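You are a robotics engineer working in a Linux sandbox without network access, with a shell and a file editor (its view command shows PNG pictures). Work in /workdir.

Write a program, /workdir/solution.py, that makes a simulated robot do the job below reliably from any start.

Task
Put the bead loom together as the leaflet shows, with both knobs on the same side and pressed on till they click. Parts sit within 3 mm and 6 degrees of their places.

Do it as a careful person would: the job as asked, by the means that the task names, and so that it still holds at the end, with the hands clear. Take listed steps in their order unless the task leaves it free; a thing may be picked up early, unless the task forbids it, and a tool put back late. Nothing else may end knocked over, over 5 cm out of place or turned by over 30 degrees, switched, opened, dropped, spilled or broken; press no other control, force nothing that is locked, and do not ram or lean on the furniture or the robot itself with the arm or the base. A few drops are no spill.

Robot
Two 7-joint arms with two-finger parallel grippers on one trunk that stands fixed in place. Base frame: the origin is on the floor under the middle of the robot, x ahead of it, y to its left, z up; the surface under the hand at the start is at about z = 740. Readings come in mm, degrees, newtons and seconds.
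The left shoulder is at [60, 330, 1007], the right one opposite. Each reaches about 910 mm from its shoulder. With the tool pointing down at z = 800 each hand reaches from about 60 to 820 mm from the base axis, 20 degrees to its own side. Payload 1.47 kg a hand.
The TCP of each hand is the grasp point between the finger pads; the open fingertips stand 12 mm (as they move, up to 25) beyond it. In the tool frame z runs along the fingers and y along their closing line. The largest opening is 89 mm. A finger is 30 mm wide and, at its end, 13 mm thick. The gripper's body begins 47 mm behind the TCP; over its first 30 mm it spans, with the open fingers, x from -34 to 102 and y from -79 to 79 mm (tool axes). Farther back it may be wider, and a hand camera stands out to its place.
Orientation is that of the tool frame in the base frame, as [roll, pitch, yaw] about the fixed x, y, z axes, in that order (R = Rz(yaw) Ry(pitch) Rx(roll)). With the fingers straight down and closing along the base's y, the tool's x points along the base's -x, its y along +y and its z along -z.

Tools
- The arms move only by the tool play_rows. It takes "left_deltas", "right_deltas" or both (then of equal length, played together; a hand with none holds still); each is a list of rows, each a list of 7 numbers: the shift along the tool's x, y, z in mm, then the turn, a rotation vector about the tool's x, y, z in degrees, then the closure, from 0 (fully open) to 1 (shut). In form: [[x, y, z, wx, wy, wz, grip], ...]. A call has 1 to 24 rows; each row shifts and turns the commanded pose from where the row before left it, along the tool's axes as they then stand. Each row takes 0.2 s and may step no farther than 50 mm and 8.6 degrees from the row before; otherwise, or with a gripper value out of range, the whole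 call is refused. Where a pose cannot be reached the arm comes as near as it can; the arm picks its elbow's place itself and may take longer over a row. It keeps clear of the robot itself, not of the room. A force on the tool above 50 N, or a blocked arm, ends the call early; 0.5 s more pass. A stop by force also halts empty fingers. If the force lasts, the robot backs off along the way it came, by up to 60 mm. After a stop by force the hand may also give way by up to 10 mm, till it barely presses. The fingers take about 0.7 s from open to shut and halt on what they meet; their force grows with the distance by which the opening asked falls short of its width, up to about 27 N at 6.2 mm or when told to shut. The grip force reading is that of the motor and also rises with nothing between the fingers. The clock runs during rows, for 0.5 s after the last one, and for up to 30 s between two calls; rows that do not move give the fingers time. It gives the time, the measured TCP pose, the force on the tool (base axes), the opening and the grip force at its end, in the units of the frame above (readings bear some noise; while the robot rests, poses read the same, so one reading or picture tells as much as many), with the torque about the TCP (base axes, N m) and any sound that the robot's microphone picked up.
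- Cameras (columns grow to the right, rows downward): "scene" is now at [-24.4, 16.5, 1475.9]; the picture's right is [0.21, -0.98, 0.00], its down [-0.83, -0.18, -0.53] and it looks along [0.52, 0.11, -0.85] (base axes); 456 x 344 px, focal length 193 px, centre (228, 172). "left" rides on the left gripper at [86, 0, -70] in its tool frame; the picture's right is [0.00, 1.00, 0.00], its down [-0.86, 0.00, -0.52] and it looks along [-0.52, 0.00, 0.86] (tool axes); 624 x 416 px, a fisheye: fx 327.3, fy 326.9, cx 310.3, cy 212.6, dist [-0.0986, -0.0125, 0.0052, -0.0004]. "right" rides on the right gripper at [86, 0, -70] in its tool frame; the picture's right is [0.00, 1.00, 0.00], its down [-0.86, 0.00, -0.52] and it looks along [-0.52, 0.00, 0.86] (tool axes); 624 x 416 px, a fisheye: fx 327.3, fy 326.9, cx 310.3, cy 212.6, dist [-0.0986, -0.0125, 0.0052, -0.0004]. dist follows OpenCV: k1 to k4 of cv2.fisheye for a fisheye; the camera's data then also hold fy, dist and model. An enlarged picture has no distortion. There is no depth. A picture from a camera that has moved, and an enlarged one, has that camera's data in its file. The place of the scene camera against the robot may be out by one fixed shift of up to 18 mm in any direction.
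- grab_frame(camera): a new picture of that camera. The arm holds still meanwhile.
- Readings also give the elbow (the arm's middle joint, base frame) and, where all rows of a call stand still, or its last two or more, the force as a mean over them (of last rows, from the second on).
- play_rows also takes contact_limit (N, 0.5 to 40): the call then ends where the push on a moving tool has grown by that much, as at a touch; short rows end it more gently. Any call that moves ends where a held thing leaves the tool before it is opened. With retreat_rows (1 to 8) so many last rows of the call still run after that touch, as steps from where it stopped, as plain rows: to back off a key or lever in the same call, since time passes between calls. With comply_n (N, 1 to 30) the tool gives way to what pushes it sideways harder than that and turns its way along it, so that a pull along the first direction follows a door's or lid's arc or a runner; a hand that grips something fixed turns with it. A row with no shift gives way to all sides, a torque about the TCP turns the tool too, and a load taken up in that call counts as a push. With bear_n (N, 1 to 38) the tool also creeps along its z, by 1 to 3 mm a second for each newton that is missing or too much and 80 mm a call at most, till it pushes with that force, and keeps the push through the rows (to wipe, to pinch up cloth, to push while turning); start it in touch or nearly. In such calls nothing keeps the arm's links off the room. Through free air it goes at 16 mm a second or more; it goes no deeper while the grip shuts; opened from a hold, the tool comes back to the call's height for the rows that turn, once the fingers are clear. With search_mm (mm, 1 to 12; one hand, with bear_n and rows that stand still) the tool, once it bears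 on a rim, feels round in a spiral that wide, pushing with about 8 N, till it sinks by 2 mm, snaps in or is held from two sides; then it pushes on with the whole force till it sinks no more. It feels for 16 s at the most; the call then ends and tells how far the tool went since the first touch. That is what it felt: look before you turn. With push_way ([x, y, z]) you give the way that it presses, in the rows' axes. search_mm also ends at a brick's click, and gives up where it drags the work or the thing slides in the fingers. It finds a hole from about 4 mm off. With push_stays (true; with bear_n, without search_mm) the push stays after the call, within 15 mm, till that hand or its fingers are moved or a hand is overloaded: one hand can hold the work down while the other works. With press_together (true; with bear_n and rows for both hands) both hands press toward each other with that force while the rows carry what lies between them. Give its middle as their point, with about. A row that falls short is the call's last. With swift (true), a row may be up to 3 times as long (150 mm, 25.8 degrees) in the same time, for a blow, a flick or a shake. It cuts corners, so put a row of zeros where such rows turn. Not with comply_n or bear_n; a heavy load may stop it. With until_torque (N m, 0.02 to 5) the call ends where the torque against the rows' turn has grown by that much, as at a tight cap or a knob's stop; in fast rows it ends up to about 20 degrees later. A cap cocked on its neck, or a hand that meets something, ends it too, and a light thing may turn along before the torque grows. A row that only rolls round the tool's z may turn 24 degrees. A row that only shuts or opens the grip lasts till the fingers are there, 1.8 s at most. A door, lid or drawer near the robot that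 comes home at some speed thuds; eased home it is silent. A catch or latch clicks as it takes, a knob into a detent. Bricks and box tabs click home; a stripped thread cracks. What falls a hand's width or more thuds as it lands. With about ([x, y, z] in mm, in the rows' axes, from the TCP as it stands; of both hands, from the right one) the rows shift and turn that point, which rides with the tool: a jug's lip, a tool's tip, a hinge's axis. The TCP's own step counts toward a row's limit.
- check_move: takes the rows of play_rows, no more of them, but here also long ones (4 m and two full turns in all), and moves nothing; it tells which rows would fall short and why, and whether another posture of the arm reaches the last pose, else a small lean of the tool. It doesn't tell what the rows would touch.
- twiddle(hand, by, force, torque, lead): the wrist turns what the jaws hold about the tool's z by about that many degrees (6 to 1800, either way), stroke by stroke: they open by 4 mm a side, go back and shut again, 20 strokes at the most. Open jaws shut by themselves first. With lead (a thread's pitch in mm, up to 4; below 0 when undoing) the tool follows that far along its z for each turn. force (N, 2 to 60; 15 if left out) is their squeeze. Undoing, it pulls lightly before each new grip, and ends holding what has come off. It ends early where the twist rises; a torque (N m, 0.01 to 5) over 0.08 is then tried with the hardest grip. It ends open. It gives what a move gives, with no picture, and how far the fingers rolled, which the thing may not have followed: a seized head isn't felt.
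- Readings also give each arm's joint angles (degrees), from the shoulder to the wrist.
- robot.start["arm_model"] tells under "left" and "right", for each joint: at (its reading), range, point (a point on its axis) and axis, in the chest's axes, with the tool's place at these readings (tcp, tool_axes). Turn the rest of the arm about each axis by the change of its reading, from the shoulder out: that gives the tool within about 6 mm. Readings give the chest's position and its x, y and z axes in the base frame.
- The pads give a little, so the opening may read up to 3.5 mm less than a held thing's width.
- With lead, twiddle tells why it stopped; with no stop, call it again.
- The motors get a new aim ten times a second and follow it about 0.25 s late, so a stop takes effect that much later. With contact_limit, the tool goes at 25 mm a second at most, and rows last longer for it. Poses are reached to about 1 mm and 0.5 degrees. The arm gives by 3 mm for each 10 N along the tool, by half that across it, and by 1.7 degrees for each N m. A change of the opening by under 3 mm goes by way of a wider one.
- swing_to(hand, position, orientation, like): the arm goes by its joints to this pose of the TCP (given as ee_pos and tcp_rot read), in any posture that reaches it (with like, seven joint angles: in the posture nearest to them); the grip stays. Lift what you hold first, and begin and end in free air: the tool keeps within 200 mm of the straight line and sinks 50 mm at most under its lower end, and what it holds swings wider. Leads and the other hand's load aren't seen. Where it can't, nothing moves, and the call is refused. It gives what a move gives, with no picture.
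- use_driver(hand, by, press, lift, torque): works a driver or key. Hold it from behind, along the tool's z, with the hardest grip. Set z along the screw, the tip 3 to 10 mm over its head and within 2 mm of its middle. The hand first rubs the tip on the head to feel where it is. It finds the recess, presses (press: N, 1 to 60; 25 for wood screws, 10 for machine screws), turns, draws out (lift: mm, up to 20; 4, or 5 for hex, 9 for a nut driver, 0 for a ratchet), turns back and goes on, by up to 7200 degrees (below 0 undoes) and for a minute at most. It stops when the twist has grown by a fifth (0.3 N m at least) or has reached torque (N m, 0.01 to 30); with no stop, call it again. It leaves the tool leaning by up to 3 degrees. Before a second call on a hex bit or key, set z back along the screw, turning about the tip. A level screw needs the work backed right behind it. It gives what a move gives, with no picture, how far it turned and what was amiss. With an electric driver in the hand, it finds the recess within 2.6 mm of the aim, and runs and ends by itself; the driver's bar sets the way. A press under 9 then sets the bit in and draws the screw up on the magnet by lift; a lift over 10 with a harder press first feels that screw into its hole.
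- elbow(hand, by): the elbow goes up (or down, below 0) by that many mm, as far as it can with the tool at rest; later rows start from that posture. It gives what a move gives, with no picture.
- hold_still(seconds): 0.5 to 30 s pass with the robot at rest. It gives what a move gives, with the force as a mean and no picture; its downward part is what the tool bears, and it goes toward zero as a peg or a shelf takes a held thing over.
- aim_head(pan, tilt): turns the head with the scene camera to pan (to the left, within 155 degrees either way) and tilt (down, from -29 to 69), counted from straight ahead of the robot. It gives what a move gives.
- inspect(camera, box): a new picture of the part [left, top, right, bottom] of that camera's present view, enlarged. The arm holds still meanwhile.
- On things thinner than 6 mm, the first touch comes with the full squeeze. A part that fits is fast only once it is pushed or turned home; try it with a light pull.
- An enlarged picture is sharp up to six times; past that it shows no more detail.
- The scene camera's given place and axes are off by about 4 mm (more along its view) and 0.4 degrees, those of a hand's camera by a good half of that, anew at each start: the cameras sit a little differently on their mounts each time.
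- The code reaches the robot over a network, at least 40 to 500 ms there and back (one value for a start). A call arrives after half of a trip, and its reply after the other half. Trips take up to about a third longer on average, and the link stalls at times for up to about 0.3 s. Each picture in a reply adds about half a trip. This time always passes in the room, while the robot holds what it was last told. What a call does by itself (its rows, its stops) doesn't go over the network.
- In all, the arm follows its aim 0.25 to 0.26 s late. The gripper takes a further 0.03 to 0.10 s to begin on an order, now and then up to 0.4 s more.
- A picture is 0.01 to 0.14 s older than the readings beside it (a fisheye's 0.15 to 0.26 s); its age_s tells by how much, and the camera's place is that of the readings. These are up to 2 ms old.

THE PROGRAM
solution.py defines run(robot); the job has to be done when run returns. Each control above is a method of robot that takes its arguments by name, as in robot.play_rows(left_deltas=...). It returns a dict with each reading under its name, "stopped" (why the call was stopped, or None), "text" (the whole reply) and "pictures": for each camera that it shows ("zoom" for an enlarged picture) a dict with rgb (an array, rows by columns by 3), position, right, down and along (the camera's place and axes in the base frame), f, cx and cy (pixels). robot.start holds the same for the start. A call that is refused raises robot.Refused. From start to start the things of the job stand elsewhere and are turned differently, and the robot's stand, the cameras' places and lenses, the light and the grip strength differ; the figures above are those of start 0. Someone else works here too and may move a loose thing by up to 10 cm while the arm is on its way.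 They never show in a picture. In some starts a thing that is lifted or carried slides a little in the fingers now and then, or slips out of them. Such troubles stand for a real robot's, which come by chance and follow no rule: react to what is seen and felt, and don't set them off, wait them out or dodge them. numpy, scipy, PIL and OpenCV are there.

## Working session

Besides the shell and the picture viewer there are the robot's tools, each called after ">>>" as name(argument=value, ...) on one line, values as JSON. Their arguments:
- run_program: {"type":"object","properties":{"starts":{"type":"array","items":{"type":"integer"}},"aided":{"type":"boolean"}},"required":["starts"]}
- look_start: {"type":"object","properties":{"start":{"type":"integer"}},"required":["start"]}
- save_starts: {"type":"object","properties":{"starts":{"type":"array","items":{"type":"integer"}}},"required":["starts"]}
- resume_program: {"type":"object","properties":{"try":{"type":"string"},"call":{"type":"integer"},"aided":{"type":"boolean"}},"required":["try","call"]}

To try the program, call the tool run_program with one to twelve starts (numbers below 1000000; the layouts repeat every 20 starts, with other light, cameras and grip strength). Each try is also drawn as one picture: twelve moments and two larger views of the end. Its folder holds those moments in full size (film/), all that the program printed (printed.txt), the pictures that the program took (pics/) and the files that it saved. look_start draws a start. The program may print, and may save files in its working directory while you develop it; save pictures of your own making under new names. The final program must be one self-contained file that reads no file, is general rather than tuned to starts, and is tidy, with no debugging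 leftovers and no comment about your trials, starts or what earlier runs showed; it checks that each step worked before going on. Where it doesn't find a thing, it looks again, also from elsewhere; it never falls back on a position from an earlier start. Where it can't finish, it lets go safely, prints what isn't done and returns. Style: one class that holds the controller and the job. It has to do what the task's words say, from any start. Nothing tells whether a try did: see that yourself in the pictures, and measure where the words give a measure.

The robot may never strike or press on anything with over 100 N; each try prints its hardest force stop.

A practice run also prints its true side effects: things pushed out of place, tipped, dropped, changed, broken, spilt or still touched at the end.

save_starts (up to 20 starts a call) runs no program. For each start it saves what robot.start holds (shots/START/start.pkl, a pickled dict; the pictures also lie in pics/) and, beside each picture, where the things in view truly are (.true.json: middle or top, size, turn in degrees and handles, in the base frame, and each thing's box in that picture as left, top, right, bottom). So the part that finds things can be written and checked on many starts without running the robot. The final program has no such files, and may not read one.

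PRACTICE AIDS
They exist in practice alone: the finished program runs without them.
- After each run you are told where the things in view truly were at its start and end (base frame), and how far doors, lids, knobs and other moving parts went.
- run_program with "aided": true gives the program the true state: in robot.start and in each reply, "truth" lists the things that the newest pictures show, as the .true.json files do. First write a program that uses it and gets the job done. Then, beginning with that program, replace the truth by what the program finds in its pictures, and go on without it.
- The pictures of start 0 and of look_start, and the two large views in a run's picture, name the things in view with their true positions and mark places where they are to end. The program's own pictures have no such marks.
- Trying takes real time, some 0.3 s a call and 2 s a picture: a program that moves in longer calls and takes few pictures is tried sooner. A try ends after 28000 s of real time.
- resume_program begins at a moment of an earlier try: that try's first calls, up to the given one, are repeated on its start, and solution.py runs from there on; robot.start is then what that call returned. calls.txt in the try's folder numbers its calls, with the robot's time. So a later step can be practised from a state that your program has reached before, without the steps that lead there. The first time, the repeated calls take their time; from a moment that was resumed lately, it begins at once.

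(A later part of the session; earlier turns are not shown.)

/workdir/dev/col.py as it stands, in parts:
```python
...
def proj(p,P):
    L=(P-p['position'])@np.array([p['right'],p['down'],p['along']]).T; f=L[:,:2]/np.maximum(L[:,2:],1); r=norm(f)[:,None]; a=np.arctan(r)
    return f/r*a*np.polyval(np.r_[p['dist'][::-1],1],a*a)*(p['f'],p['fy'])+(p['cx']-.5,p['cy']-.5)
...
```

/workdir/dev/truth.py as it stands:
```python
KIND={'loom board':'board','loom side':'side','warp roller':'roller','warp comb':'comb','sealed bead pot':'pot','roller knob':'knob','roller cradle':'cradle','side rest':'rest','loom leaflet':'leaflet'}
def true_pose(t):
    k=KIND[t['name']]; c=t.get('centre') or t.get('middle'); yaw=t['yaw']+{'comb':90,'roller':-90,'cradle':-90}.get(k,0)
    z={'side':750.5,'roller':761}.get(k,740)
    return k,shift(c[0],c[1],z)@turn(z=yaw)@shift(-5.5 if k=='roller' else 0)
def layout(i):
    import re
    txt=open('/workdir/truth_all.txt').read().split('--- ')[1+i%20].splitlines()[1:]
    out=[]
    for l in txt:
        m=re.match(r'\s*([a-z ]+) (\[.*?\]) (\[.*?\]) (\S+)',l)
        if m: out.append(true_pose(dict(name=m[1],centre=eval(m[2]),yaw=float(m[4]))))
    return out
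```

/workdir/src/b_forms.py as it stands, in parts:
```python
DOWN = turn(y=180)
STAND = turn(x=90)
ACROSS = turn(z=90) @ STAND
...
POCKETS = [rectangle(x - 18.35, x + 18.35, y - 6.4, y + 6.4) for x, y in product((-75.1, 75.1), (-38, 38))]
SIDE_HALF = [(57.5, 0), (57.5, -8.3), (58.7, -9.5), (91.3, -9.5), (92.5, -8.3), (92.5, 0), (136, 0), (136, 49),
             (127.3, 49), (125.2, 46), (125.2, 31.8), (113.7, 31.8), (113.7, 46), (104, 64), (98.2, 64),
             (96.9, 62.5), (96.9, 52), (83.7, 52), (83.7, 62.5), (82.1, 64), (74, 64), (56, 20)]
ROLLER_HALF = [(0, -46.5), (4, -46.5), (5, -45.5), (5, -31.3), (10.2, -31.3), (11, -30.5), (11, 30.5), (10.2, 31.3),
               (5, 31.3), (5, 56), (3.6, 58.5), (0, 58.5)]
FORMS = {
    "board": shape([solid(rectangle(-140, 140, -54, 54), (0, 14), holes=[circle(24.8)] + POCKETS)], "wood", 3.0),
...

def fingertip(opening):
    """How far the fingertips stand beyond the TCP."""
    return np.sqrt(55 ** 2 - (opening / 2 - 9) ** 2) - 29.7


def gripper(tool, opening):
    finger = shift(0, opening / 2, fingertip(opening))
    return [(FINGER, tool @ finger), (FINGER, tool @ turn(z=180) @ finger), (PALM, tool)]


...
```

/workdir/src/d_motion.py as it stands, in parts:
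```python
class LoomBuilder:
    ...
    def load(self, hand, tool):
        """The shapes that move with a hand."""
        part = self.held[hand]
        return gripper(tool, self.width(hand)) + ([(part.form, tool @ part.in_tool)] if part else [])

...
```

View /workdir/pics/z.png

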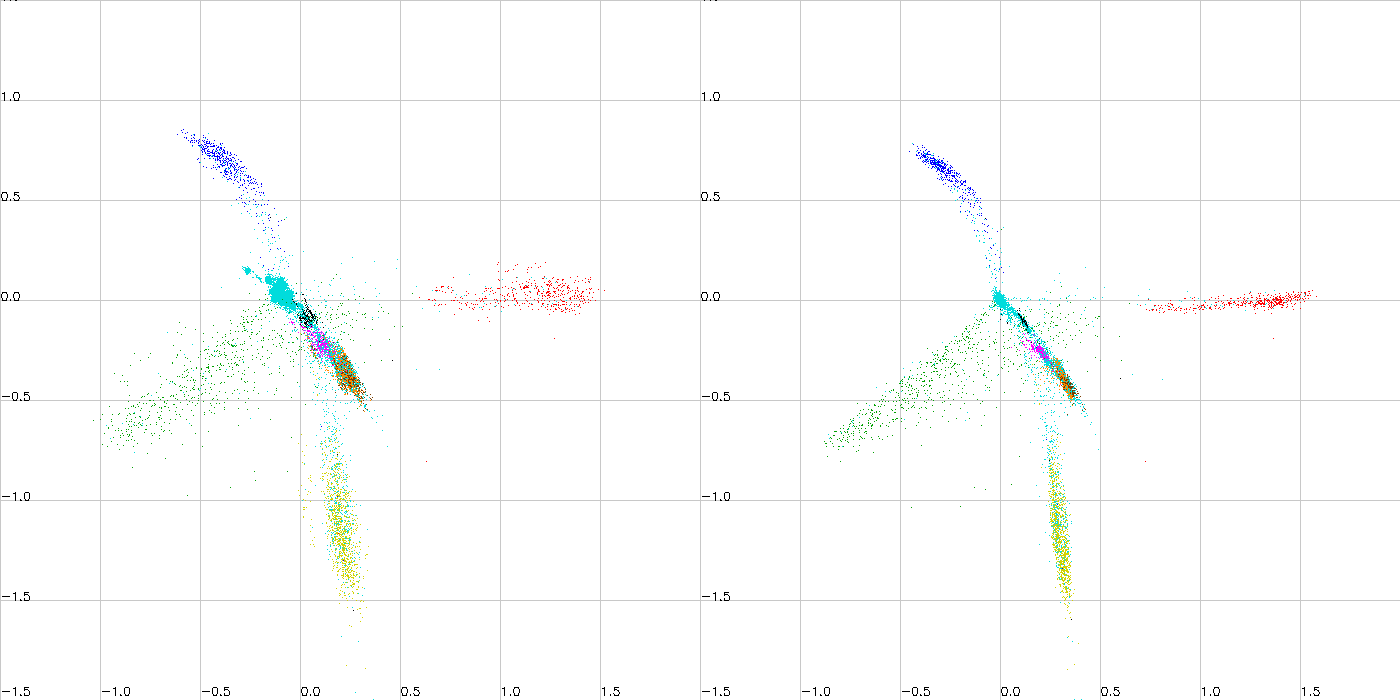

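```bash
cd /workdir; cat > src/a_head.py <<'E'
"""Puts the bead loom together in the leaflet's order: pot, sides, rollers, knobs, combs.

Poses are 4 x 4 matrices in the base frame, in mm and degrees. Each part is found by its
colour and measured by fitting the edges of its known shape to the hand cameras' pictures.
"""
from itertools import product
from types import SimpleNamespace

import cv2
import numpy as np
from scipy.optimize import least_squares
from scipy.spatial.transform import Rotation


# Poses

def shift(x=0.0, y=0.0, z=0.0):
    pose = np.eye(4)
    pose[:3, 3] = x, y, z
    return pose


def turn(x=0.0, y=0.0, z=0.0):
    """The turn by a rotation vector in degrees."""
    pose = np.eye(4)
    pose[:3, :3] = cv2.Rodrigues(np.radians([x, y, z]))[0]
    return pose


def motion(step):
    return shift(*step[:3]) @ turn(*step[3:])


def step_of(pose):
    return np.r_[pose[:3, 3], Rotation.from_matrix(pose[:3, :3]).as_rotvec(degrees=True)]


def inv(pose):
    return np.linalg.inv(pose)


def moved(pose, points):
    return points @ pose[:3, :3].T + pose[:3, 3]


def norm(vectors):
    return np.linalg.norm(vectors, axis=-1)


def unit(vectors):
    return vectors / np.maximum(norm(vectors), 1e-9)[..., None]


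def wrap(angle):
    return (angle + 180.0) % 360.0 - 180.0


def bearing(vector):
    return np.degrees(np.arctan2(vector[1], vector[0]))


# Shapes

def rectangle(x0, x1, y0, y1):
    return [(x0, y0), (x1, y0), (x1, y1), (x0, y1)]


def circle(radius, count=48):
    angles = np.arange(count) * 2 * np.pi / count
    return radius * np.c_[np.cos(angles), np.sin(angles)]


def mirrored(half):
    return half + [(-x, y) for x, y in reversed(half)]


def solid(outline, span=None, frame=np.eye(4), holes=(), seen=True):
    """An anticlockwise outline, drawn out along z over span, or without span spun round its second axis."""
    loops = [np.array(outline, float)] + [np.array(hole, float)[::-1] for hole in holes]
    filled = loops if span else [np.vstack([loops[0], loops[0][::-1] * (-1, 1)])]
    corner = filled[0].min(0) - 35
    cell = max(0.25, np.ptp(filled[0], axis=0).max() / 700)
    mask = np.zeros(np.ceil((filled[0].max(0) + 35 - corner) / cell).astype(int)[::-1], np.uint8)
    cv2.fillPoly(mask, [np.round((loop - corner) / cell * 16).astype(np.int32) for loop in filled], 1, shift=4)
    field = (cv2.distanceTransform(1 - mask, cv2.DIST_L2, 5) - cv2.distanceTransform(mask, cv2.DIST_L2, 5)) * cell
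    return SimpleNamespace(loops=loops, span=span, frame=frame, back=inv(frame), corner=corner, cell=cell,
                           field=field, seen=seen)


def block(x0, x1, y0, y1, z0, z1, seen=True):
    return solid(rectangle(x0, x1, y0, y1), (z0, z1), seen=seen)


def solid_distance(body, points):
    local = moved(body.back, points)
    flat = local[:, :2] if body.span else np.c_[np.hypot(local[:, 0], local[:, 1]), local[:, 2]]
    index = np.clip((flat - body.corner) / body.cell, 0, np.array(body.field.shape[::-1]) - 1)
    column, row = np.round(index).astype(int).T
    across = body.field[row, column]
    if not body.span:
        return across
    along = np.maximum(body.span[0] - local[:, 2], local[:, 2] - body.span[1])
    return np.hypot(np.maximum(across, 0), np.maximum(along, 0)) + np.minimum(np.maximum(across, along), 0)


def solid_edges(body, spacing):
    """Samples of the outward edges: point, tangent and the normals of the two faces that meet there."""
    samples = []

    def line(start, end, first, second):
        length = norm(end - start)
        count = max(1, round(length / spacing))
        for share in (np.arange(count) + 0.75) / (count + 0.5):
            samples.append([start + share * (end - start), (end - start) / length, first, second])

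    up = np.array([0.0, 0.0, 1.0])
    rays = np.c_[circle(1.0), np.zeros(48)]
    flanks = unit(rays + np.roll(rays, 1, 0))
    for number, loop in enumerate(body.loops):
        ways = unit(np.roll(loop, -1, 0) - loop)
        outs = np.c_[ways[:, 1], -ways[:, 0]]
        for here, there, way, out, before in zip(loop, np.roll(loop, -1, 0), ways, outs, np.roll(outs, 1, 0)):
            convex = before @ way < -1e-6
            if body.span:
                low, high = body.span
                line(np.r_[here, high], np.r_[there, high], np.r_[out, 0], up)
                if number == 0:
                    line(np.r_[here, low], np.r_[there, low], np.r_[out, 0], -up)
                if convex:
                    line(np.r_[here, low], np.r_[here, high], np.r_[out, 0], np.r_[before, 0])
            elif here[0] > 0:
                for ray, flank, following in zip(rays, flanks, np.roll(flanks, -1, 0)):
                    start = here[0] * ray + here[1] * up
                    if convex:
                        samples.append([start, np.cross(up, ray), out[0] * ray + out[1] * up,
                                        before[0] * ray + before[1] * up])
                    if out[0] > 0.8 and norm(there - here) > 2:
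                        line(start, there[0] * ray + there[1] * up, out[0] * flank + out[1] * up,
                             out[0] * following + out[1] * up)
    samples = np.array(samples) @ body.frame[:3, :3].T
    samples[:, 0] += body.frame[:3, 3]
    return samples


def shape(bodies, spacing, **traits):
    """A thing's form, made of solids, with sample points on its edges, within it and just around it."""
    edges = [solid_edges(body, spacing) for body in bodies]
    points = np.vstack(edges)[:, 0]
    low, high = points.min(0), points.max(0)
    form = SimpleNamespace(bodies=bodies, points=points, low=low, high=high, middle=(low + high) / 2,
                           radius=norm(high - low) / 2, pieces=[samples[:, 0] for samples in edges],
                           edges=np.vstack([samples for samples, body in zip(edges, bodies) if body.seen]), **traits)
    cloud = np.random.default_rng(0).uniform(low - 8, high + 8, (6000, 3))
    depth = distance(form, np.eye(4), cloud)
    form.core = cloud[(depth < -1.5) & (depth > -9)][:70]
    form.halo = cloud[(depth > 3) & (depth < 8)][:90]
    return form


def distance(form, pose, points, within=30.0):
    """Signed distances of points from a form; those beyond `within` read as that."""
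    local = (points - pose[:3, 3]) @ pose[:3, :3]
    near = np.flatnonzero(((local > form.low - within) & (local < form.high + within)).all(1))
    result = np.full(len(points), within)
    for body in form.bodies if len(near) else ():
        result[near] = np.minimum(result[near], solid_distance(body, local[near]))
    return result


def gap(these, those, within=30.0):
    """The least distance between two lists of (form, pose)."""
    least = within
    for (form, pose), (other, place) in product(these, those):
        if norm(moved(pose, form.middle) - moved(place, other.middle)) < form.radius + other.radius + least:
            least = min(distance(form, pose, moved(place, other.points), max(least, 1.0)).min(),
                        distance(other, place, moved(pose, form.points), max(least, 1.0)).min(), least)
    return least


def lowest(form, pose):
    return (form.points @ pose[2, :3]).min() + pose[2, 3]


E
python3 - <<'E'
s=open('/workdir/src/b_forms.py').read()
a=s.index('FORMS = {'); b=s.index('def fingertip')
s=s[:a]+'''KNOB_HALF = [(0, 14), (5.2, 14), (5.2, 1), (6.2, 0), (13.3, 0), (16, 2.7), (16, 16.2), (14.2, 18), (0, 18)]
UPRIGHT = np.eye(4)

# stances: the ways a thing can lie, with the height of what it lies on; twins: poses with nearly the same outline.
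FORMS = {
    "leaflet": shape([solid([(-97, 0), (97, 0), (0, 265)], (-210, 210), ACROSS)], 8.0,
                     colours=["paper"], stances=[(UPRIGHT, 0)], twins=[]),
    "cup": shape([solid([(0, 0), (30, 0), (42, 100), (0, 100)])], 12.0,
                 colours=["orange"], stances=[(UPRIGHT, 0)], twins=[]),
    "board": shape([solid(rectangle(-140, 140, -54, 54), (0, 14), holes=[circle(24.8)] + POCKETS)], 3.0,
                   colours=["wood"], stances=[(UPRIGHT, 0)], twins=[]),
    "pot": shape([solid([(0, 0), (22.5, 0), (24, 1.5), (24, 33), (23, 34), (0, 34)]),
                  solid([(0, 33), (20.5, 33), (20.5, 34.1), (0, 34.1)])], 4.0,
                 colours=["green"], stances=[(UPRIGHT, 0), (STAND, 0)], twins=[shift(z=34) @ DOWN]),
    "side": shape([solid(mirrored(SIDE_HALF), (-6, 6), STAND)], 2.5,
                  colours=["yellow"], stances=[(UPRIGHT, 1), (STAND, 0)], twins=[]),
    "roller": shape([solid(ROLLER_HALF, None, turn(y=90))], 4.0,
                    colours=["wood"], stances=[(UPRIGHT, 10), (UPRIGHT, 0)], twins=[DOWN]),
    "knob": shape([solid(KNOB_HALF)], 3.0,
                  colours=["red"], stances=[(UPRIGHT, 0), (STAND, 0)], twins=[shift(z=18) @ DOWN]),
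    "comb": shape([solid(mirrored([(31.5, 0), (31.5, 8), (48, 8), (48, 24)]), (-6, 6), STAND),
                   block(-29, 29, -3, 3, 24, 29, seen=False)], 2.0,
                  colours=["blue"], stances=[(UPRIGHT, 0), (STAND, 0)], twins=[shift(z=29) @ DOWN]),
    "stand": shape([block(-52, 52, -50, 50, 0, 6), block(-46, -33, -50, 50, 6, 23.5), block(33, 46, -50, 50, 6, 23.5)],
                   4.0, colours=["pale", "wood"], stances=[(UPRIGHT, 0)], twins=[turn(z=90)]),
}
FINGER = shape([solid(mirrored([(16, -42), (16, -2.3), (13.7, 0)]), (-13, 0), STAND),
                solid([(0, -97), (41, -97), (41, -56), (14, -40), (0, -40)], (-15, 15), ACROSS)], 4.0)
PALM = shape([solid(mirrored([(37, -152), (37, -110), (27, -43)]), (-53, 53), STAND),
              solid([(30, -135), (111, -88), (99, -63), (75, -76), (30, -110)], (-13, 13), STAND),
              block(-57, -30, -15, 15, -118, -81), solid(circle(50, 8), (-300, -152))], 8.0)


'''+s[b:]
open('/workdir/src/b_forms.py','w').write(s)
E
cat > src/c_vision.py <<'E'
# Pictures

# Logarithms of red over green and of blue over green, counted from those of the table top.
HUES = {"table": (0, 0), "paper": (0.11, -0.11), "pale": (0.19, -0.25), "wood": (0.33, -0.42), "yellow": (0.28, -0.9),
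        "orange": (0.8, -0.7), "red": (0.95, -0.02), "blue": (-0.2, 0.55), "green": (-0.35, -0.35)}
HIDDEN = len(HUES)


def project(view, points, camera=None):
    """Pixels of points; those behind the camera land far outside the picture."""
    camera = view.camera if camera is None else camera
    local = (points - camera[:3, 3]) @ camera[:3, :3]
    flat = local[..., :2] / np.maximum(local[..., 2:], 1e-3)
    if view.bend is not None:
        radius = np.maximum(np.hypot(flat[..., :1], flat[..., 1:]), 1e-6)
        angle = np.arctan(radius)
        flat = flat * (angle * np.polyval(view.bend, angle * angle) / radius)
    return flat * view.focal + view.centre


def lookup(image, pixels):
    """An image's values at pixels; outside it, those of its border."""
    column = np.clip(pixels[..., 0] + 0.5, 0, image.shape[1] - 1).astype(int)
    row = np.clip(pixels[..., 1] + 0.5, 0, image.shape[0] - 1).astype(int)
    return image[row, column]


def chroma(rgb):
    return np.log((rgb[..., [0, 2]] + 4) / (rgb[..., 1:2] + 4))


def view_of(picture):
    axes = np.array([picture["right"], picture["down"], picture["along"]]).T
    camera = shift(*picture["position"])
    camera[:3, :3] = Rotation.from_matrix(axes).as_matrix()
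    fisheye = picture.get("model") == "fisheye"
    return SimpleNamespace(rgb=cv2.GaussianBlur(picture["rgb"].astype(np.float32), (0, 0), 0.7), camera=camera,
                           focal=np.array([picture["f"], picture["fy" if fisheye else "f"]]),
                           centre=np.array([picture["cx"], picture["cy"]]) - 0.5,
                           bend=np.r_[np.flip(picture["dist"]), 1] if fisheye else None)


def colour_labels(rgb, tint):
    """Each pixel's index in HUES; HIDDEN where it is black. The pot's picture of beads counts as green."""
    hues = chroma(rgb) - tint
    labels = np.argmin([((hues - hue) ** 2).sum(-1) for hue in HUES.values()], axis=0).astype(np.uint8)
    labels[(rgb.max(-1) < 0.4 * np.median(rgb.max(-1))) & (labels < 3) | (rgb.max(-1) < 20)] = HIDDEN
    green = list(HUES).index("green")
    for contour in cv2.findContours(np.uint8(labels == green), cv2.RETR_EXTERNAL, cv2.CHAIN_APPROX_SIMPLE)[0]:
        cv2.fillConvexPoly(labels, cv2.convexHull(contour), green)
    labels[[0, -1]] = labels[:, [0, -1]] = HIDDEN
    return labels


def has_colour(labels, form):
    return np.isin(labels, [list(HUES).index(colour) for colour in form.colours])


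def outline(view, form, pose):
    """The pixels that the convex hulls of a form's solids cover."""
    mask = np.zeros(view.rgb.shape[:2], np.uint8)
    for piece in form.pieces:
        points = moved(pose, piece)
        points = points[(points - view.camera[:3, 3]) @ view.camera[:3, 2] > 20]
        if len(points) > 2:
            pixels = np.round(np.clip(project(view, points), -9000, 9000)).astype(np.int32)
            cv2.fillConvexPoly(mask, cv2.convexHull(pixels), 1)
    return cv2.dilate(mask, np.ones((5, 5))) > 0


def evidence(view, form, known):
    """For each pixel: 1 if it may show the form, -1 if it shows something else, 0 if that cannot be told."""
    own = has_colour(view.labels, form)
    values = np.where(own, 1.0, np.where(view.labels <= 1, -1.0, -0.4)).astype(np.float32)
    values[view.labels == HIDDEN] = 0
    for other, pose in view.blockers + known:
        covered = outline(view, other, pose)
        if other is FORMS["leaflet"] or other is FINGER or other is PALM:
            values[covered] = 0
        else:
            values[covered & has_colour(view.labels, other)] = 0
    return cv2.GaussianBlur(values, (0, 0), 1.0)


def agreement(views, images, form, poses):
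    """For each pose, how well the form fills its colour in the views without being lost in it."""
    points = np.vstack([form.core, form.halo]) @ poses[:, :3, :3].transpose(0, 2, 1) + poses[:, None, :3, 3]
    values = np.array([lookup(image, project(view, points)) for view, image in zip(views, images)])
    core, halo = values[..., :len(form.core)], values[..., len(form.core):]
    return (core.mean(2).sum(0) - 0.7 * np.maximum(halo, 0).mean(2).sum(0)) / (np.abs(core).mean(2).sum(0) + 0.5)


def search(views, images, form, stance, spots, askew=False):
    """The likeliest pose, and its score, of a form that lies in a stance over one of the spots."""
    random = np.random.default_rng(0)
    height = moved(stance, form.middle)[2]
    spots = np.c_[spots, np.full(len(spots), height)]
    values = np.array([lookup(image, project(view, spots)) for view, image in zip(views, images)])
    spots = spots[values.sum(0) > 0.25 * np.abs(values).sum(0) + 0.2]
    if not len(spots):
        return None, -1.0
    count = int(np.clip(8 * len(spots), 200, 1500))
    middles = spots[random.integers(len(spots), size=count)]
    turns = Rotation.from_rotvec(random.uniform(-np.pi, np.pi, (count, 1)) * (0, 0, 1))
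    turns = turns * Rotation.from_matrix(stance[:3, :3])
    middles[:, :2] -= turns.apply(form.core[random.integers(len(form.core), size=count)] - form.middle)[:, :2]
    for spread in (1.0, 0.7, 0.5, 0.35, 0.25, 0.15, 0.1, 0.06):
        poses = np.tile(np.eye(4), (len(middles), 1, 1))
        poses[:, :3, :3], poses[:, :3, 3] = turns.as_matrix(), middles - turns.apply(form.middle)
        scores = agreement(views, images, form, poses)
        best = np.repeat(np.argsort(-scores)[:int(4 + 30 * spread)], 14)
        noise = random.normal(size=(len(best), 6)) * spread * (np.arange(len(best)) % 14 > 0)[:, None]
        middles = middles[best] + noise[:, :3] * (3 + form.radius / 8) * (1, 1, 0.6 * askew)
        turns = Rotation.from_rotvec(noise[:, 3:] * (0.35 * askew, 0.35 * askew, 0.25)) * turns[best]
    return poses[best[0]], scores[best[0]]


def visible_edges(view, form, pose, others):
    """The edge samples that the view should show: outlines and sharp creases with nothing before them."""
    edges = form.edges @ pose[:3, :3].T
    points = edges[:, 0] + pose[:3, 3]
    sight = unit(view.camera[:3, 3] - points)
    first, second = (edges[:, 2] * sight).sum(1), (edges[:, 3] * sight).sum(1)
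    crease = (first > 0.15) & (second > 0.15) & ((edges[:, 2] * edges[:, 3]).sum(1) < 0.5)
    pixels = project(view, points)
    inside = ((pixels > 4) & (pixels < np.array(view.rgb.shape[1::-1]) - 5)).all(1)
    chosen = np.flatnonzero(((first * second < 0) | crease) & inside)
    room = norm(view.camera[:3, 3] - points[chosen])[:, None] - 35
    ranges = np.minimum(np.geomspace(1.5, 260, 30), room)
    starts = points[chosen] + 0.7 * unit(edges[chosen, 2] + edges[chosen, 3])
    rays = (starts[:, None] + ranges[..., None] * sight[chosen, None]).reshape(-1, 3)
    free = distance(form, pose, rays, 1.0) > -0.1
    for other, place in view.blockers + others:
        free &= distance(other, place, rays, 8.0) > np.minimum(0.3 + 0.03 * ranges.ravel(), 7)
    return form.edges[chosen[free.reshape(-1, 30).all(1)]]


def match_edges(view, form, pose, edges, reach):
    """Looks across each edge sample, within reach pixels, for the form's edge in the picture."""
    points = moved(pose, edges[:, 0])
    pixels = project(view, points)
    along = unit(project(view, moved(pose, edges[:, 0] + 0.5 * edges[:, 1])) - pixels)
    across = along[:, ::-1] * (1, -1)
    outward = project(view, moved(pose, edges[:, 0] + 0.5 * (edges[:, 2] + edges[:, 3]))) - pixels
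    across *= np.where((across * outward).sum(1) < 0, -1, 1)[:, None]
    offsets = np.linspace(-reach - 1, reach + 1, 41)
    line = pixels[:, None] + offsets[:, None] * across[:, None]
    profile = sum(cv2.remap(view.rgb, (line + aside * along[:, None]).astype(np.float32), None, cv2.INTER_CUBIC,
                            borderMode=cv2.BORDER_REPLICATE) for aside in (-1, 0, 1)) / 3
    slope = norm(np.gradient(profile, offsets, axis=1))
    owned = has_colour(lookup(view.labels, line - 2 * across[:, None]), form)
    peak = (slope >= np.roll(slope, 1, 1)) & (slope >= np.roll(slope, -1, 1)) & (np.abs(offsets) < reach)
    merit = slope * peak * np.where(owned, 1, 0.2) * np.exp(-(offsets / reach) ** 2)
    rows, best = np.arange(len(edges)), np.clip(merit.argmax(1), 1, 39)
    before, top, after = (slope[rows, best + step] for step in (-1, 0, 1))
    fraction = np.clip(0.5 * (before - after) / np.minimum(before - 2 * top + after, -1e-6), -1, 1)
    offset = offsets[best] + fraction * (offsets[1] - offsets[0])
    found = (top > 4) & peak[rows, best]
    return SimpleNamespace(points=edges[found, 0], across=across[found], owned=owned[rows, best][found],
                           pixels=(pixels + offset[:, None] * across)[found], offset=offset[found], count=len(edges))


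def misfit(view, match, pose, reach, camera=None):
    """Pixel errors of matched edges, softened so that wrong matches count for little."""
    errors = ((project(view, moved(pose, match.points), camera) - match.pixels) * match.across).sum(1)
    return np.sign(errors) * np.sqrt(np.log1p((4 * errors / reach) ** 2)) * 0.3


def fit(views, form, pose, frame, play, others, reaches=(12, 6, 3, 2)):
    """Fits a pose to the views' edges. It may move by about `play`, six numbers in the frame's axes.

    Gives the pose, the share of its edges that the pictures bear out, and the number of edges in view.
    """
    def posed(step):
        return frame @ motion(step * play) @ inv(frame) @ pose

    def matched(step, reach):
        shown = [(view, visible_edges(view, form, posed(step), others)) for view in views]
        return [(view, match_edges(view, form, posed(step), edges, reach)) for view, edges in shown if len(edges)]

    def errors(step, matches, reach):
        return np.concatenate([step] + [misfit(view, match, posed(step), reach) for view, match in matches])

    best, play = np.zeros(6), np.array(play, float)
    for reach in reaches:
        best = least_squares(errors, best, args=(matched(best, reach), reach), method="lm", max_nfev=50).x
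    matches = [match for _, match in matched(best, 2.5)]
    count = sum(match.count for match in matches)
    return posed(best), sum((match.owned & (np.abs(match.offset) < 1.3)).sum() for match in matches) / (count + 5), count


E
cat > dev/offl.py <<'E'
import pickle,glob,time,sys
for f in ('src/a_head.py','src/b_forms.py','src/c_vision.py','dev/truth.py'): exec(open('/workdir/'+f).read())
def mkview(l,tint=None):
    v=view_of(l['pic'])
    if tint is None:
        spots=np.array([(x,y,740.) for x in range(300,700,25) for y in range(-450,450,25)]); uv=project(v,spots); uv=uv[((uv>5)&(uv<(618,300))).all(1)]
        tint=np.median(chroma(lookup(v.rgb,uv)),0)
    v.labels=colour_labels(v.rgb,tint); v.blockers=gripper(l['tool'],l['width']); v.tint=tint; return v
PAL=np.array([(200,200,160),(255,255,255),(150,200,230),(40,120,200),(0,220,220),(0,120,255),(0,0,255),(255,0,0),(0,160,0),(0,0,0)],np.uint8)
def draw(v,items,s=1,lab=False):
    im=PAL[v.labels] if lab else np.clip(v.rgb,0,255).astype(np.uint8)[...,::-1].copy()
    im=cv2.resize(im,None,fx=s,fy=s,interpolation=cv2.INTER_CUBIC)
    for f,T in items:
        E=visible_edges(v,f,T,[(g,U) for g,U in items if U is not T])
        for a in project(v,moved(T,E[:,0])): cv2.circle(im,tuple(np.round((a+.5)*s*16-8).astype(int)),10,(255,0,255),-1,cv2.LINE_AA,4)
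    return im
def tile(ims,cols):
    h=max(i.shape[0] for i in ims); w=max(i.shape[1] for i in ims); W=np.zeros((h*-(-len(ims)//cols),w*cols,3),np.uint8)
    for k,i in enumerate(ims): W[k//cols*h:k//cols*h+i.shape[0],k%cols*w:k%cols*w+i.shape[1]]=i
    cv2.imwrite('/workdir/pics/z.png',W)
E
cat > dev/t1.py <<'E'
exec(open('dev/offl.py').read())
ims=[]
for i in (0,4,8):
    L=pickle.load(open(f'runs/014_start{i}/log.pkl','rb')); V=[mkview(l) for l in L]; print([v.tint.round(2).tolist() for v in V])
    for k in (1,3,4):
        im=draw(V[k],[],lab=True)
        for f,T in V[k].blockers: m=outline(V[k],f,T); im[m]=im[m]//2+(0,0,60)
        ims.append(im)
tile(ims,3)
E
python3 dev/t1.py
```

```text
[[-0.10999999940395355, 0.09000000357627869], [-0.10000000149011612, 0.07000000029802322], [-0.10000000149011612, 0.09000000357627869], [-0.10000000149011612, 0.07000000029802322], [-0.10999999940395355, 0.09000000357627869], [-0.09000000357627869, 0.07000000029802322]]
[[-0.10000000149011612, 0.029999999329447746], [-0.10000000149011612, 0.019999999552965164], [-0.10000000149011612, 0.03999999910593033], [-0.10000000149011612, 0.019999999552965164], [-0.10000000149011612, 0.029999999329447746], [-0.10000000149011612, 0.019999999552965164]]
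[[-0.05999999865889549, 0.029999999329447746], [-0.10000000149011612, 0.03999999910593033], [-0.05999999865889549, 0.029999999329447746], [-0.09000000357627869, 0.03999999910593033], [-0.05999999865889549, 0.029999999329447746], [-0.09000000357627869, 0.03999999910593033]]
```

View /workdir/pics/z.png

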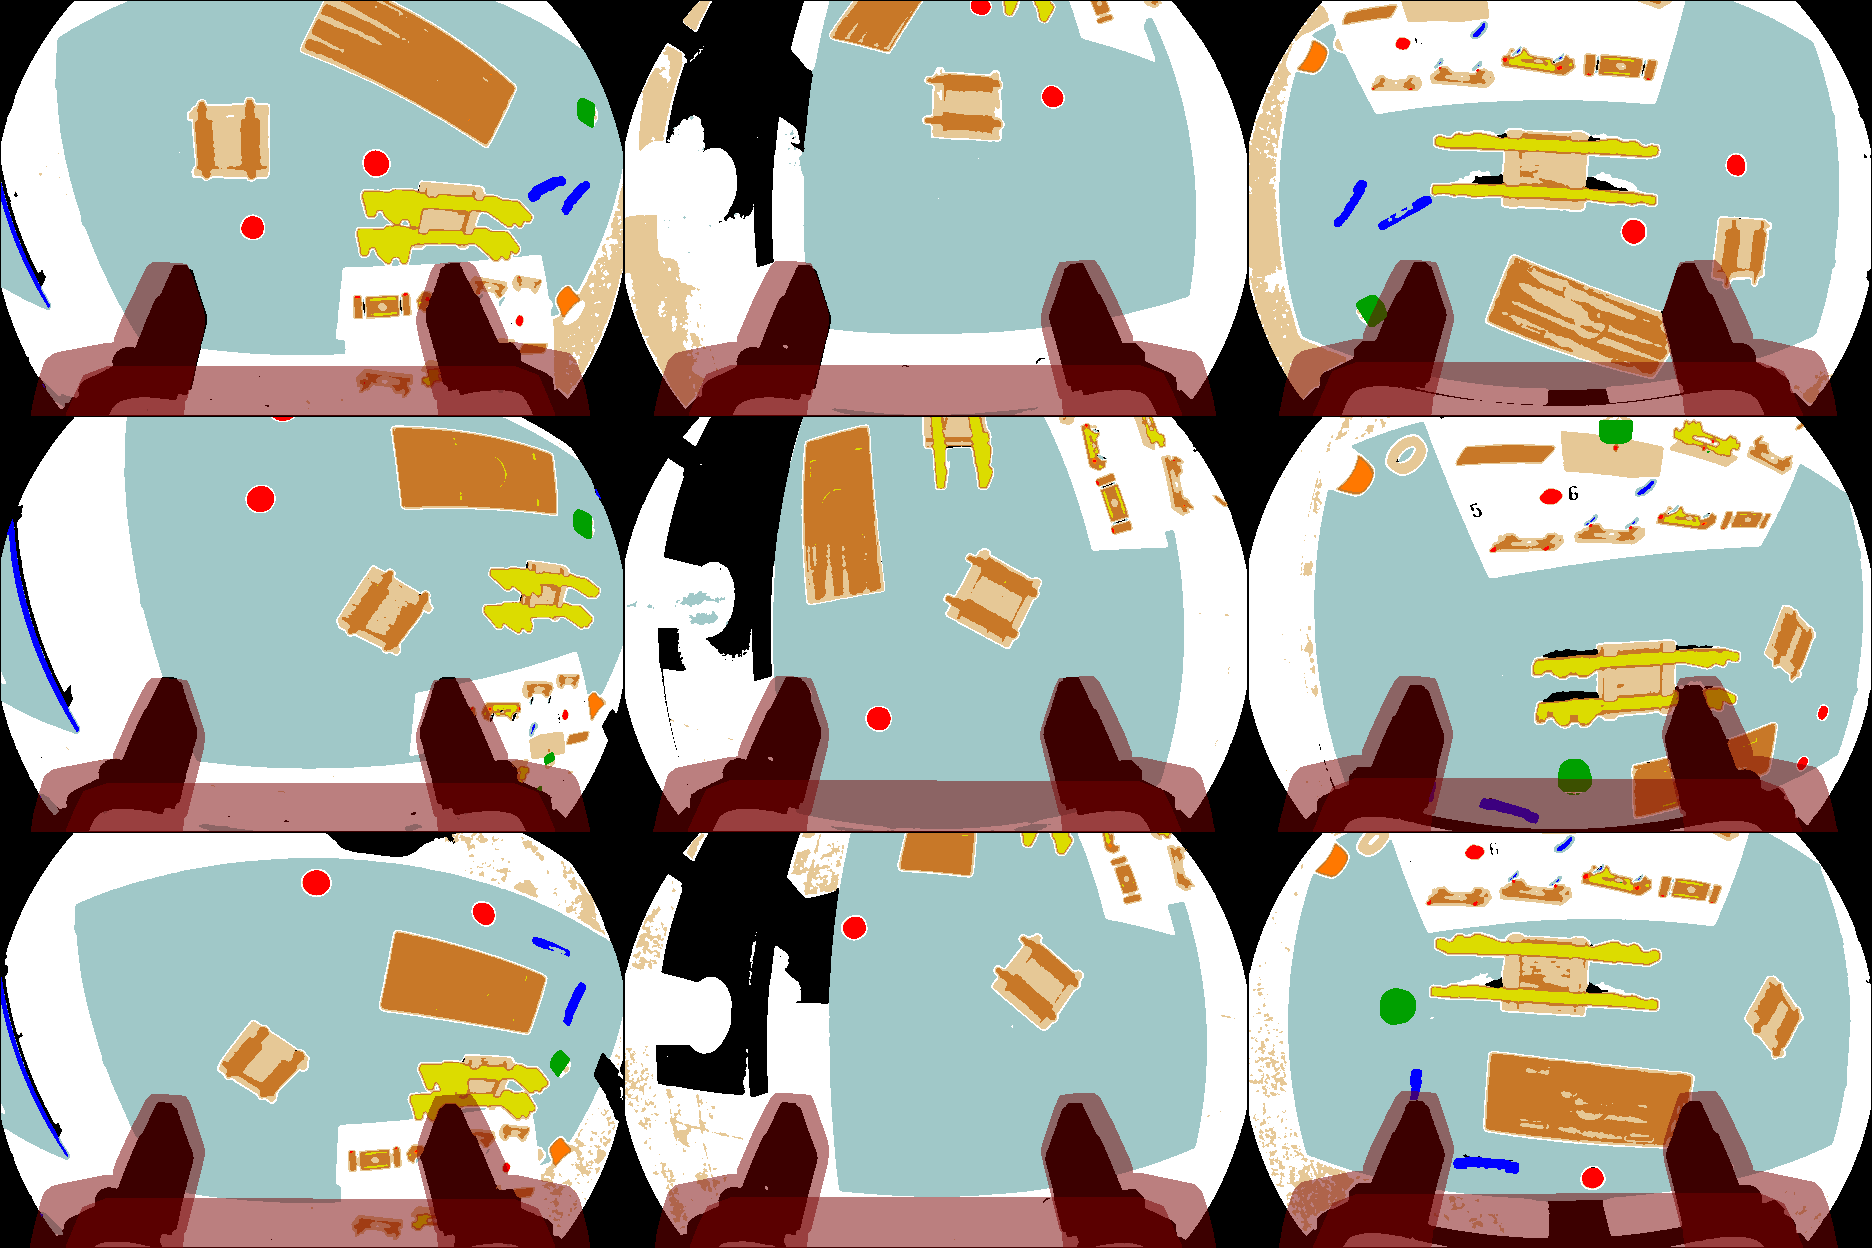

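```bash
cd /workdir; python3 - <<'E'
s=open('src/b_forms.py').read()
s=s.replace('''                   colours=["wood"], stances=[(UPRIGHT, 0)], twins=[]),
    "pot"''','''                   colours=["wood", "pale"], stances=[(UPRIGHT, 0)], twins=[]),
    "pot"''')
s=s.replace('''FINGER = shape(''','''# The leaflet has the floor's colour, so it is known by the foot of its front against the table.
FORMS["leaflet"].core = np.array([(x, 0.37 * z - 97, z) for x in range(-200, 201, 40) for z in (5, 12, 25, 60)])
FORMS["leaflet"].halo = np.array([(x, y, 0) for x in range(-200, 201, 80) for y in (-104, -115, -140)]
                                 + [(x * end, -88, 8) for x in range(216, 260, 4) for end in (-1, 1)])
FINGER = shape(''')
open('src/b_forms.py','w').write(s)
s=open('src/c_vision.py').read()
s=s.replace('''def agreement(''','''def table_top(views, height):
    """Spots 8 mm apart on the table before the robot."""
    grid = np.stack(np.meshgrid(np.arange(100, 1100, 8.0), np.arange(-900, 900, 8.0), [height]), -1)[:, :, 0]
    labels = np.array([lookup(view.labels, project(view, grid)) for view in views])
    bare = cv2.erode(np.uint8((labels == 0).sum(0) > (labels == 1).sum(0)), np.ones((3, 3)))
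    rim = max(cv2.findContours(bare, cv2.RETR_EXTERNAL, cv2.CHAIN_APPROX_SIMPLE)[0], key=cv2.contourArea)
    return grid[cv2.fillConvexPoly(np.zeros_like(bare), cv2.convexHull(rim), 1) > 0, :2]


def agreement(''')
s=s.replace('''    height = moved(stance, form.middle)[2]
    spots = np.c_[spots, np.full(len(spots), height)]''','''    heart = form.core.mean(0)
    spots = np.c_[spots, np.full(len(spots), moved(stance, heart)[2])]''').replace("size=count)] - form.middle)","size=count)] - heart)").replace("turns.apply(form.middle)","turns.apply(heart)")
open('src/c_vision.py','w').write(s)
E
cat > dev/t2.py <<'E'
exec(open('dev/offl.py').read())
def find(kind,V,spots,known):
    form=FORMS[kind]; images=[evidence(v,form,known) for v in V]; out=[]
    for st,h in form.stances:
        T,sc=search(V,images,form,shift(z=740+h-lowest(form,st))@st,spots)
        if sc<0.1: continue
        c=[fit(V,form,T@tw,shift(*moved(T,form.middle)),(8,8,.3,.3,.3,8),known,(6,4,3)) for tw in [np.eye(4)]+form.twins]
        T,sh,n=max(c,key=lambda c:(c[1]-.2)*c[2]); out.append((sc,sh,T))
    return sorted(out,key=lambda o:-o[0]-o[1])
ims=[]
for i in map(int,sys.argv[1:]):
    L=pickle.load(open(f'runs/014_start{i}/log.pkl','rb')); V=[mkview(l) for l in L]; t=time.time()
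    spots=table_top(V,740.); known=[]; tr=layout(i); line=''
    for kind in 'leaflet cup board pot side side knob knob comb comb roller roller stand stand'.split():
        o=find(kind,V,spots,known)
        if not o: line+=f' {kind} NONE'; continue
        sc,sh,T=o[0]; known.append((FORMS[kind],T))
        c=[U for k,U in tr if k==kind or kind=='stand' and k in('rest','cradle')]; e=''
        if c:
            U=min(c,key=lambda U:norm(U[:3,3]-T[:3,3])); d=step_of(inv(U)@T); a=abs(wrap(d[5])) if kind=='roller' else abs(wrap(2*d[5]))/2 if kind not in('pot','knob') else 0
            e=f'{norm(d[:3]):.0f}mm {a:.0f}d'+(' FLIP' if T[2,2]<.9 and kind!='roller' else '')
            if kind=='roller': e=f'{norm(d[:3]):.0f}mm {np.degrees(np.arccos(min(1,T[:3,0]@U[:3,0]))):.0f}d'
        else: e=str(T[:2,3].round())
        line+=f' |{kind} {sc:.2f} {sh:.2f}'+''.join(f'({a:.2f} {b:.2f})' for a,b,_ in o[1:])+' '+e
    print(i,round(time.time()-t,1),line)
    ims+=[draw(V[k],known) for k in(1,2,4)]
tile(ims[:9],3)
E
python3 dev/t2.py 0 4 8 1 2 3
```

```text
0 43.0  |leaflet 0.67 0.46 [790. 130.] cup NONE |board 0.40 0.80 1mm 0d |pot 0.60 0.71(0.54 0.48) 3mm 0d |side 0.55 0.79(0.12 0.29) 1mm 0d |side 0.52 0.81 1mm 0d |knob 0.69 0.84(0.64 0.56) 0mm 0d |knob 0.53 0.80(0.50 0.62) 2mm 0d |comb 0.57 0.64(0.39 0.47) 4mm 1d |comb 0.51 0.56(0.20 0.40) 2mm 1d |roller 0.49 0.59(0.52 0.47) 0mm 0d |roller 0.52 0.46(0.47 0.49) 10mm 0d |stand 0.40 0.61 12mm 1d |stand 0.32 0.57 1mm 1d
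4 27.3  |leaflet 0.54 0.11 541mm 3d cup NONE |board 0.17 0.76 3mm 0d |pot 0.27 0.00(0.27 0.00) 318mm 0d FLIP |side 0.65 0.74 0mm 1d |side 0.61 0.71 1mm 1d |knob 0.49 0.61(0.50 0.58) 22mm 0d FLIP |knob 0.36 0.38(0.32 0.41) 19mm 0d FLIP |comb 0.14 0.38 1mm 0d comb NONE |roller 0.57 0.71(0.52 0.44) 1mm 0d |roller 0.53 0.64(0.48 0.50) 1mm 1d |stand 0.42 0.68 3mm 3d |stand 0.30 0.62 1mm 0d
8 26.8  |leaflet 0.62 0.46 4mm 1d cup NONE |board 0.43 0.87 2mm 0d |pot 0.47 0.80(0.40 0.65) 1mm 0d |side 0.53 0.88(0.33 0.29) 1mm 0d |side 0.49 0.80(0.27 0.27) 1mm 0d |knob 0.47 0.52(0.48 0.49) 3mm 0d |knob 0.34 0.75(0.31 0.77) 19mm 0d FLIP |comb 0.67 0.67(0.28 0.40) 1mm 1d |comb 0.34 0.64 2mm 0d |roller 0.52 0.65(0.49 0.46) 3mm 0d |roller 0.47 0.75(0.44 0.54) 3mm 0d |stand 0.41 0.41 27mm 2d |stand 0.31 0.76 1mm 0d
1 29.5  |leaflet 0.51 0.19 [ 910. -109.] cup NONE |board 0.42 0.71 1mm 0d |pot 0.61 0.64(0.55 0.51) 2mm 0d |side 0.48 0.57 2mm 0d |side 0.50 0.58 2mm 0d |knob 0.66 0.60(0.59 0.62) 19mm 0d FLIP |knob 0.27 0.65(0.24 0.58) 1mm 0d |comb 0.59 0.59(0.17 0.34) 29mm 0d FLIP |comb 0.50 0.65(0.14 0.38) 3mm 1d |roller 0.64 0.52(0.58 0.47) 4mm 0d |roller 0.58 0.53(0.54 0.40) 2mm 1d |stand 0.34 0.62 3mm 0d |stand 0.34 0.56 3mm 89d
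2 24.4  |leaflet 0.54 0.13 865mm 26d cup NONE |board 0.39 0.80 1mm 0d |pot 0.44 0.80(0.38 0.65) 1mm 0d |side 0.63 0.90(0.11 0.00) 2mm 0d |side 0.61 0.87(0.13 0.00) 1mm 1d |knob 0.58 0.86(0.52 0.49) 1mm 0d |knob 0.44 0.72(0.37 0.43) 1mm 0d |comb 0.26 0.75 1mm 0d |comb 0.25 0.78 0mm 1d |roller 0.62 0.64(0.60 0.46) 1mm 1d |roller 0.62 0.66(0.58 0.60) 2mm 0d |stand 0.44 0.80 1mm 1d |stand 0.40 0.62 0mm 1d
3 28.3  |leaflet 0.66 0.58 [875.  -4.] cup NONE |board 0.43 0.72 2mm 1d |pot 0.51 0.64(0.43 0.57) 2mm 0d |side 0.57 0.71 3mm 0d |side 0.57 0.67 3mm 0d |knob 0.69 0.58(0.63 0.42) 2mm 0d |knob 0.50 0.69(0.43 0.49) 1mm 0d |comb 0.53 0.72(0.21 0.38) 2mm 0d |comb 0.33 0.64(0.17 0.44) 3mm 1d |roller 0.50 0.55(0.49 0.54) 2mm 0d |roller 0.50 0.49(0.50 0.48) 11mm 179d |stand 0.48 0.62 3mm 2d |stand 0.37 0.59 3mm 0d
```

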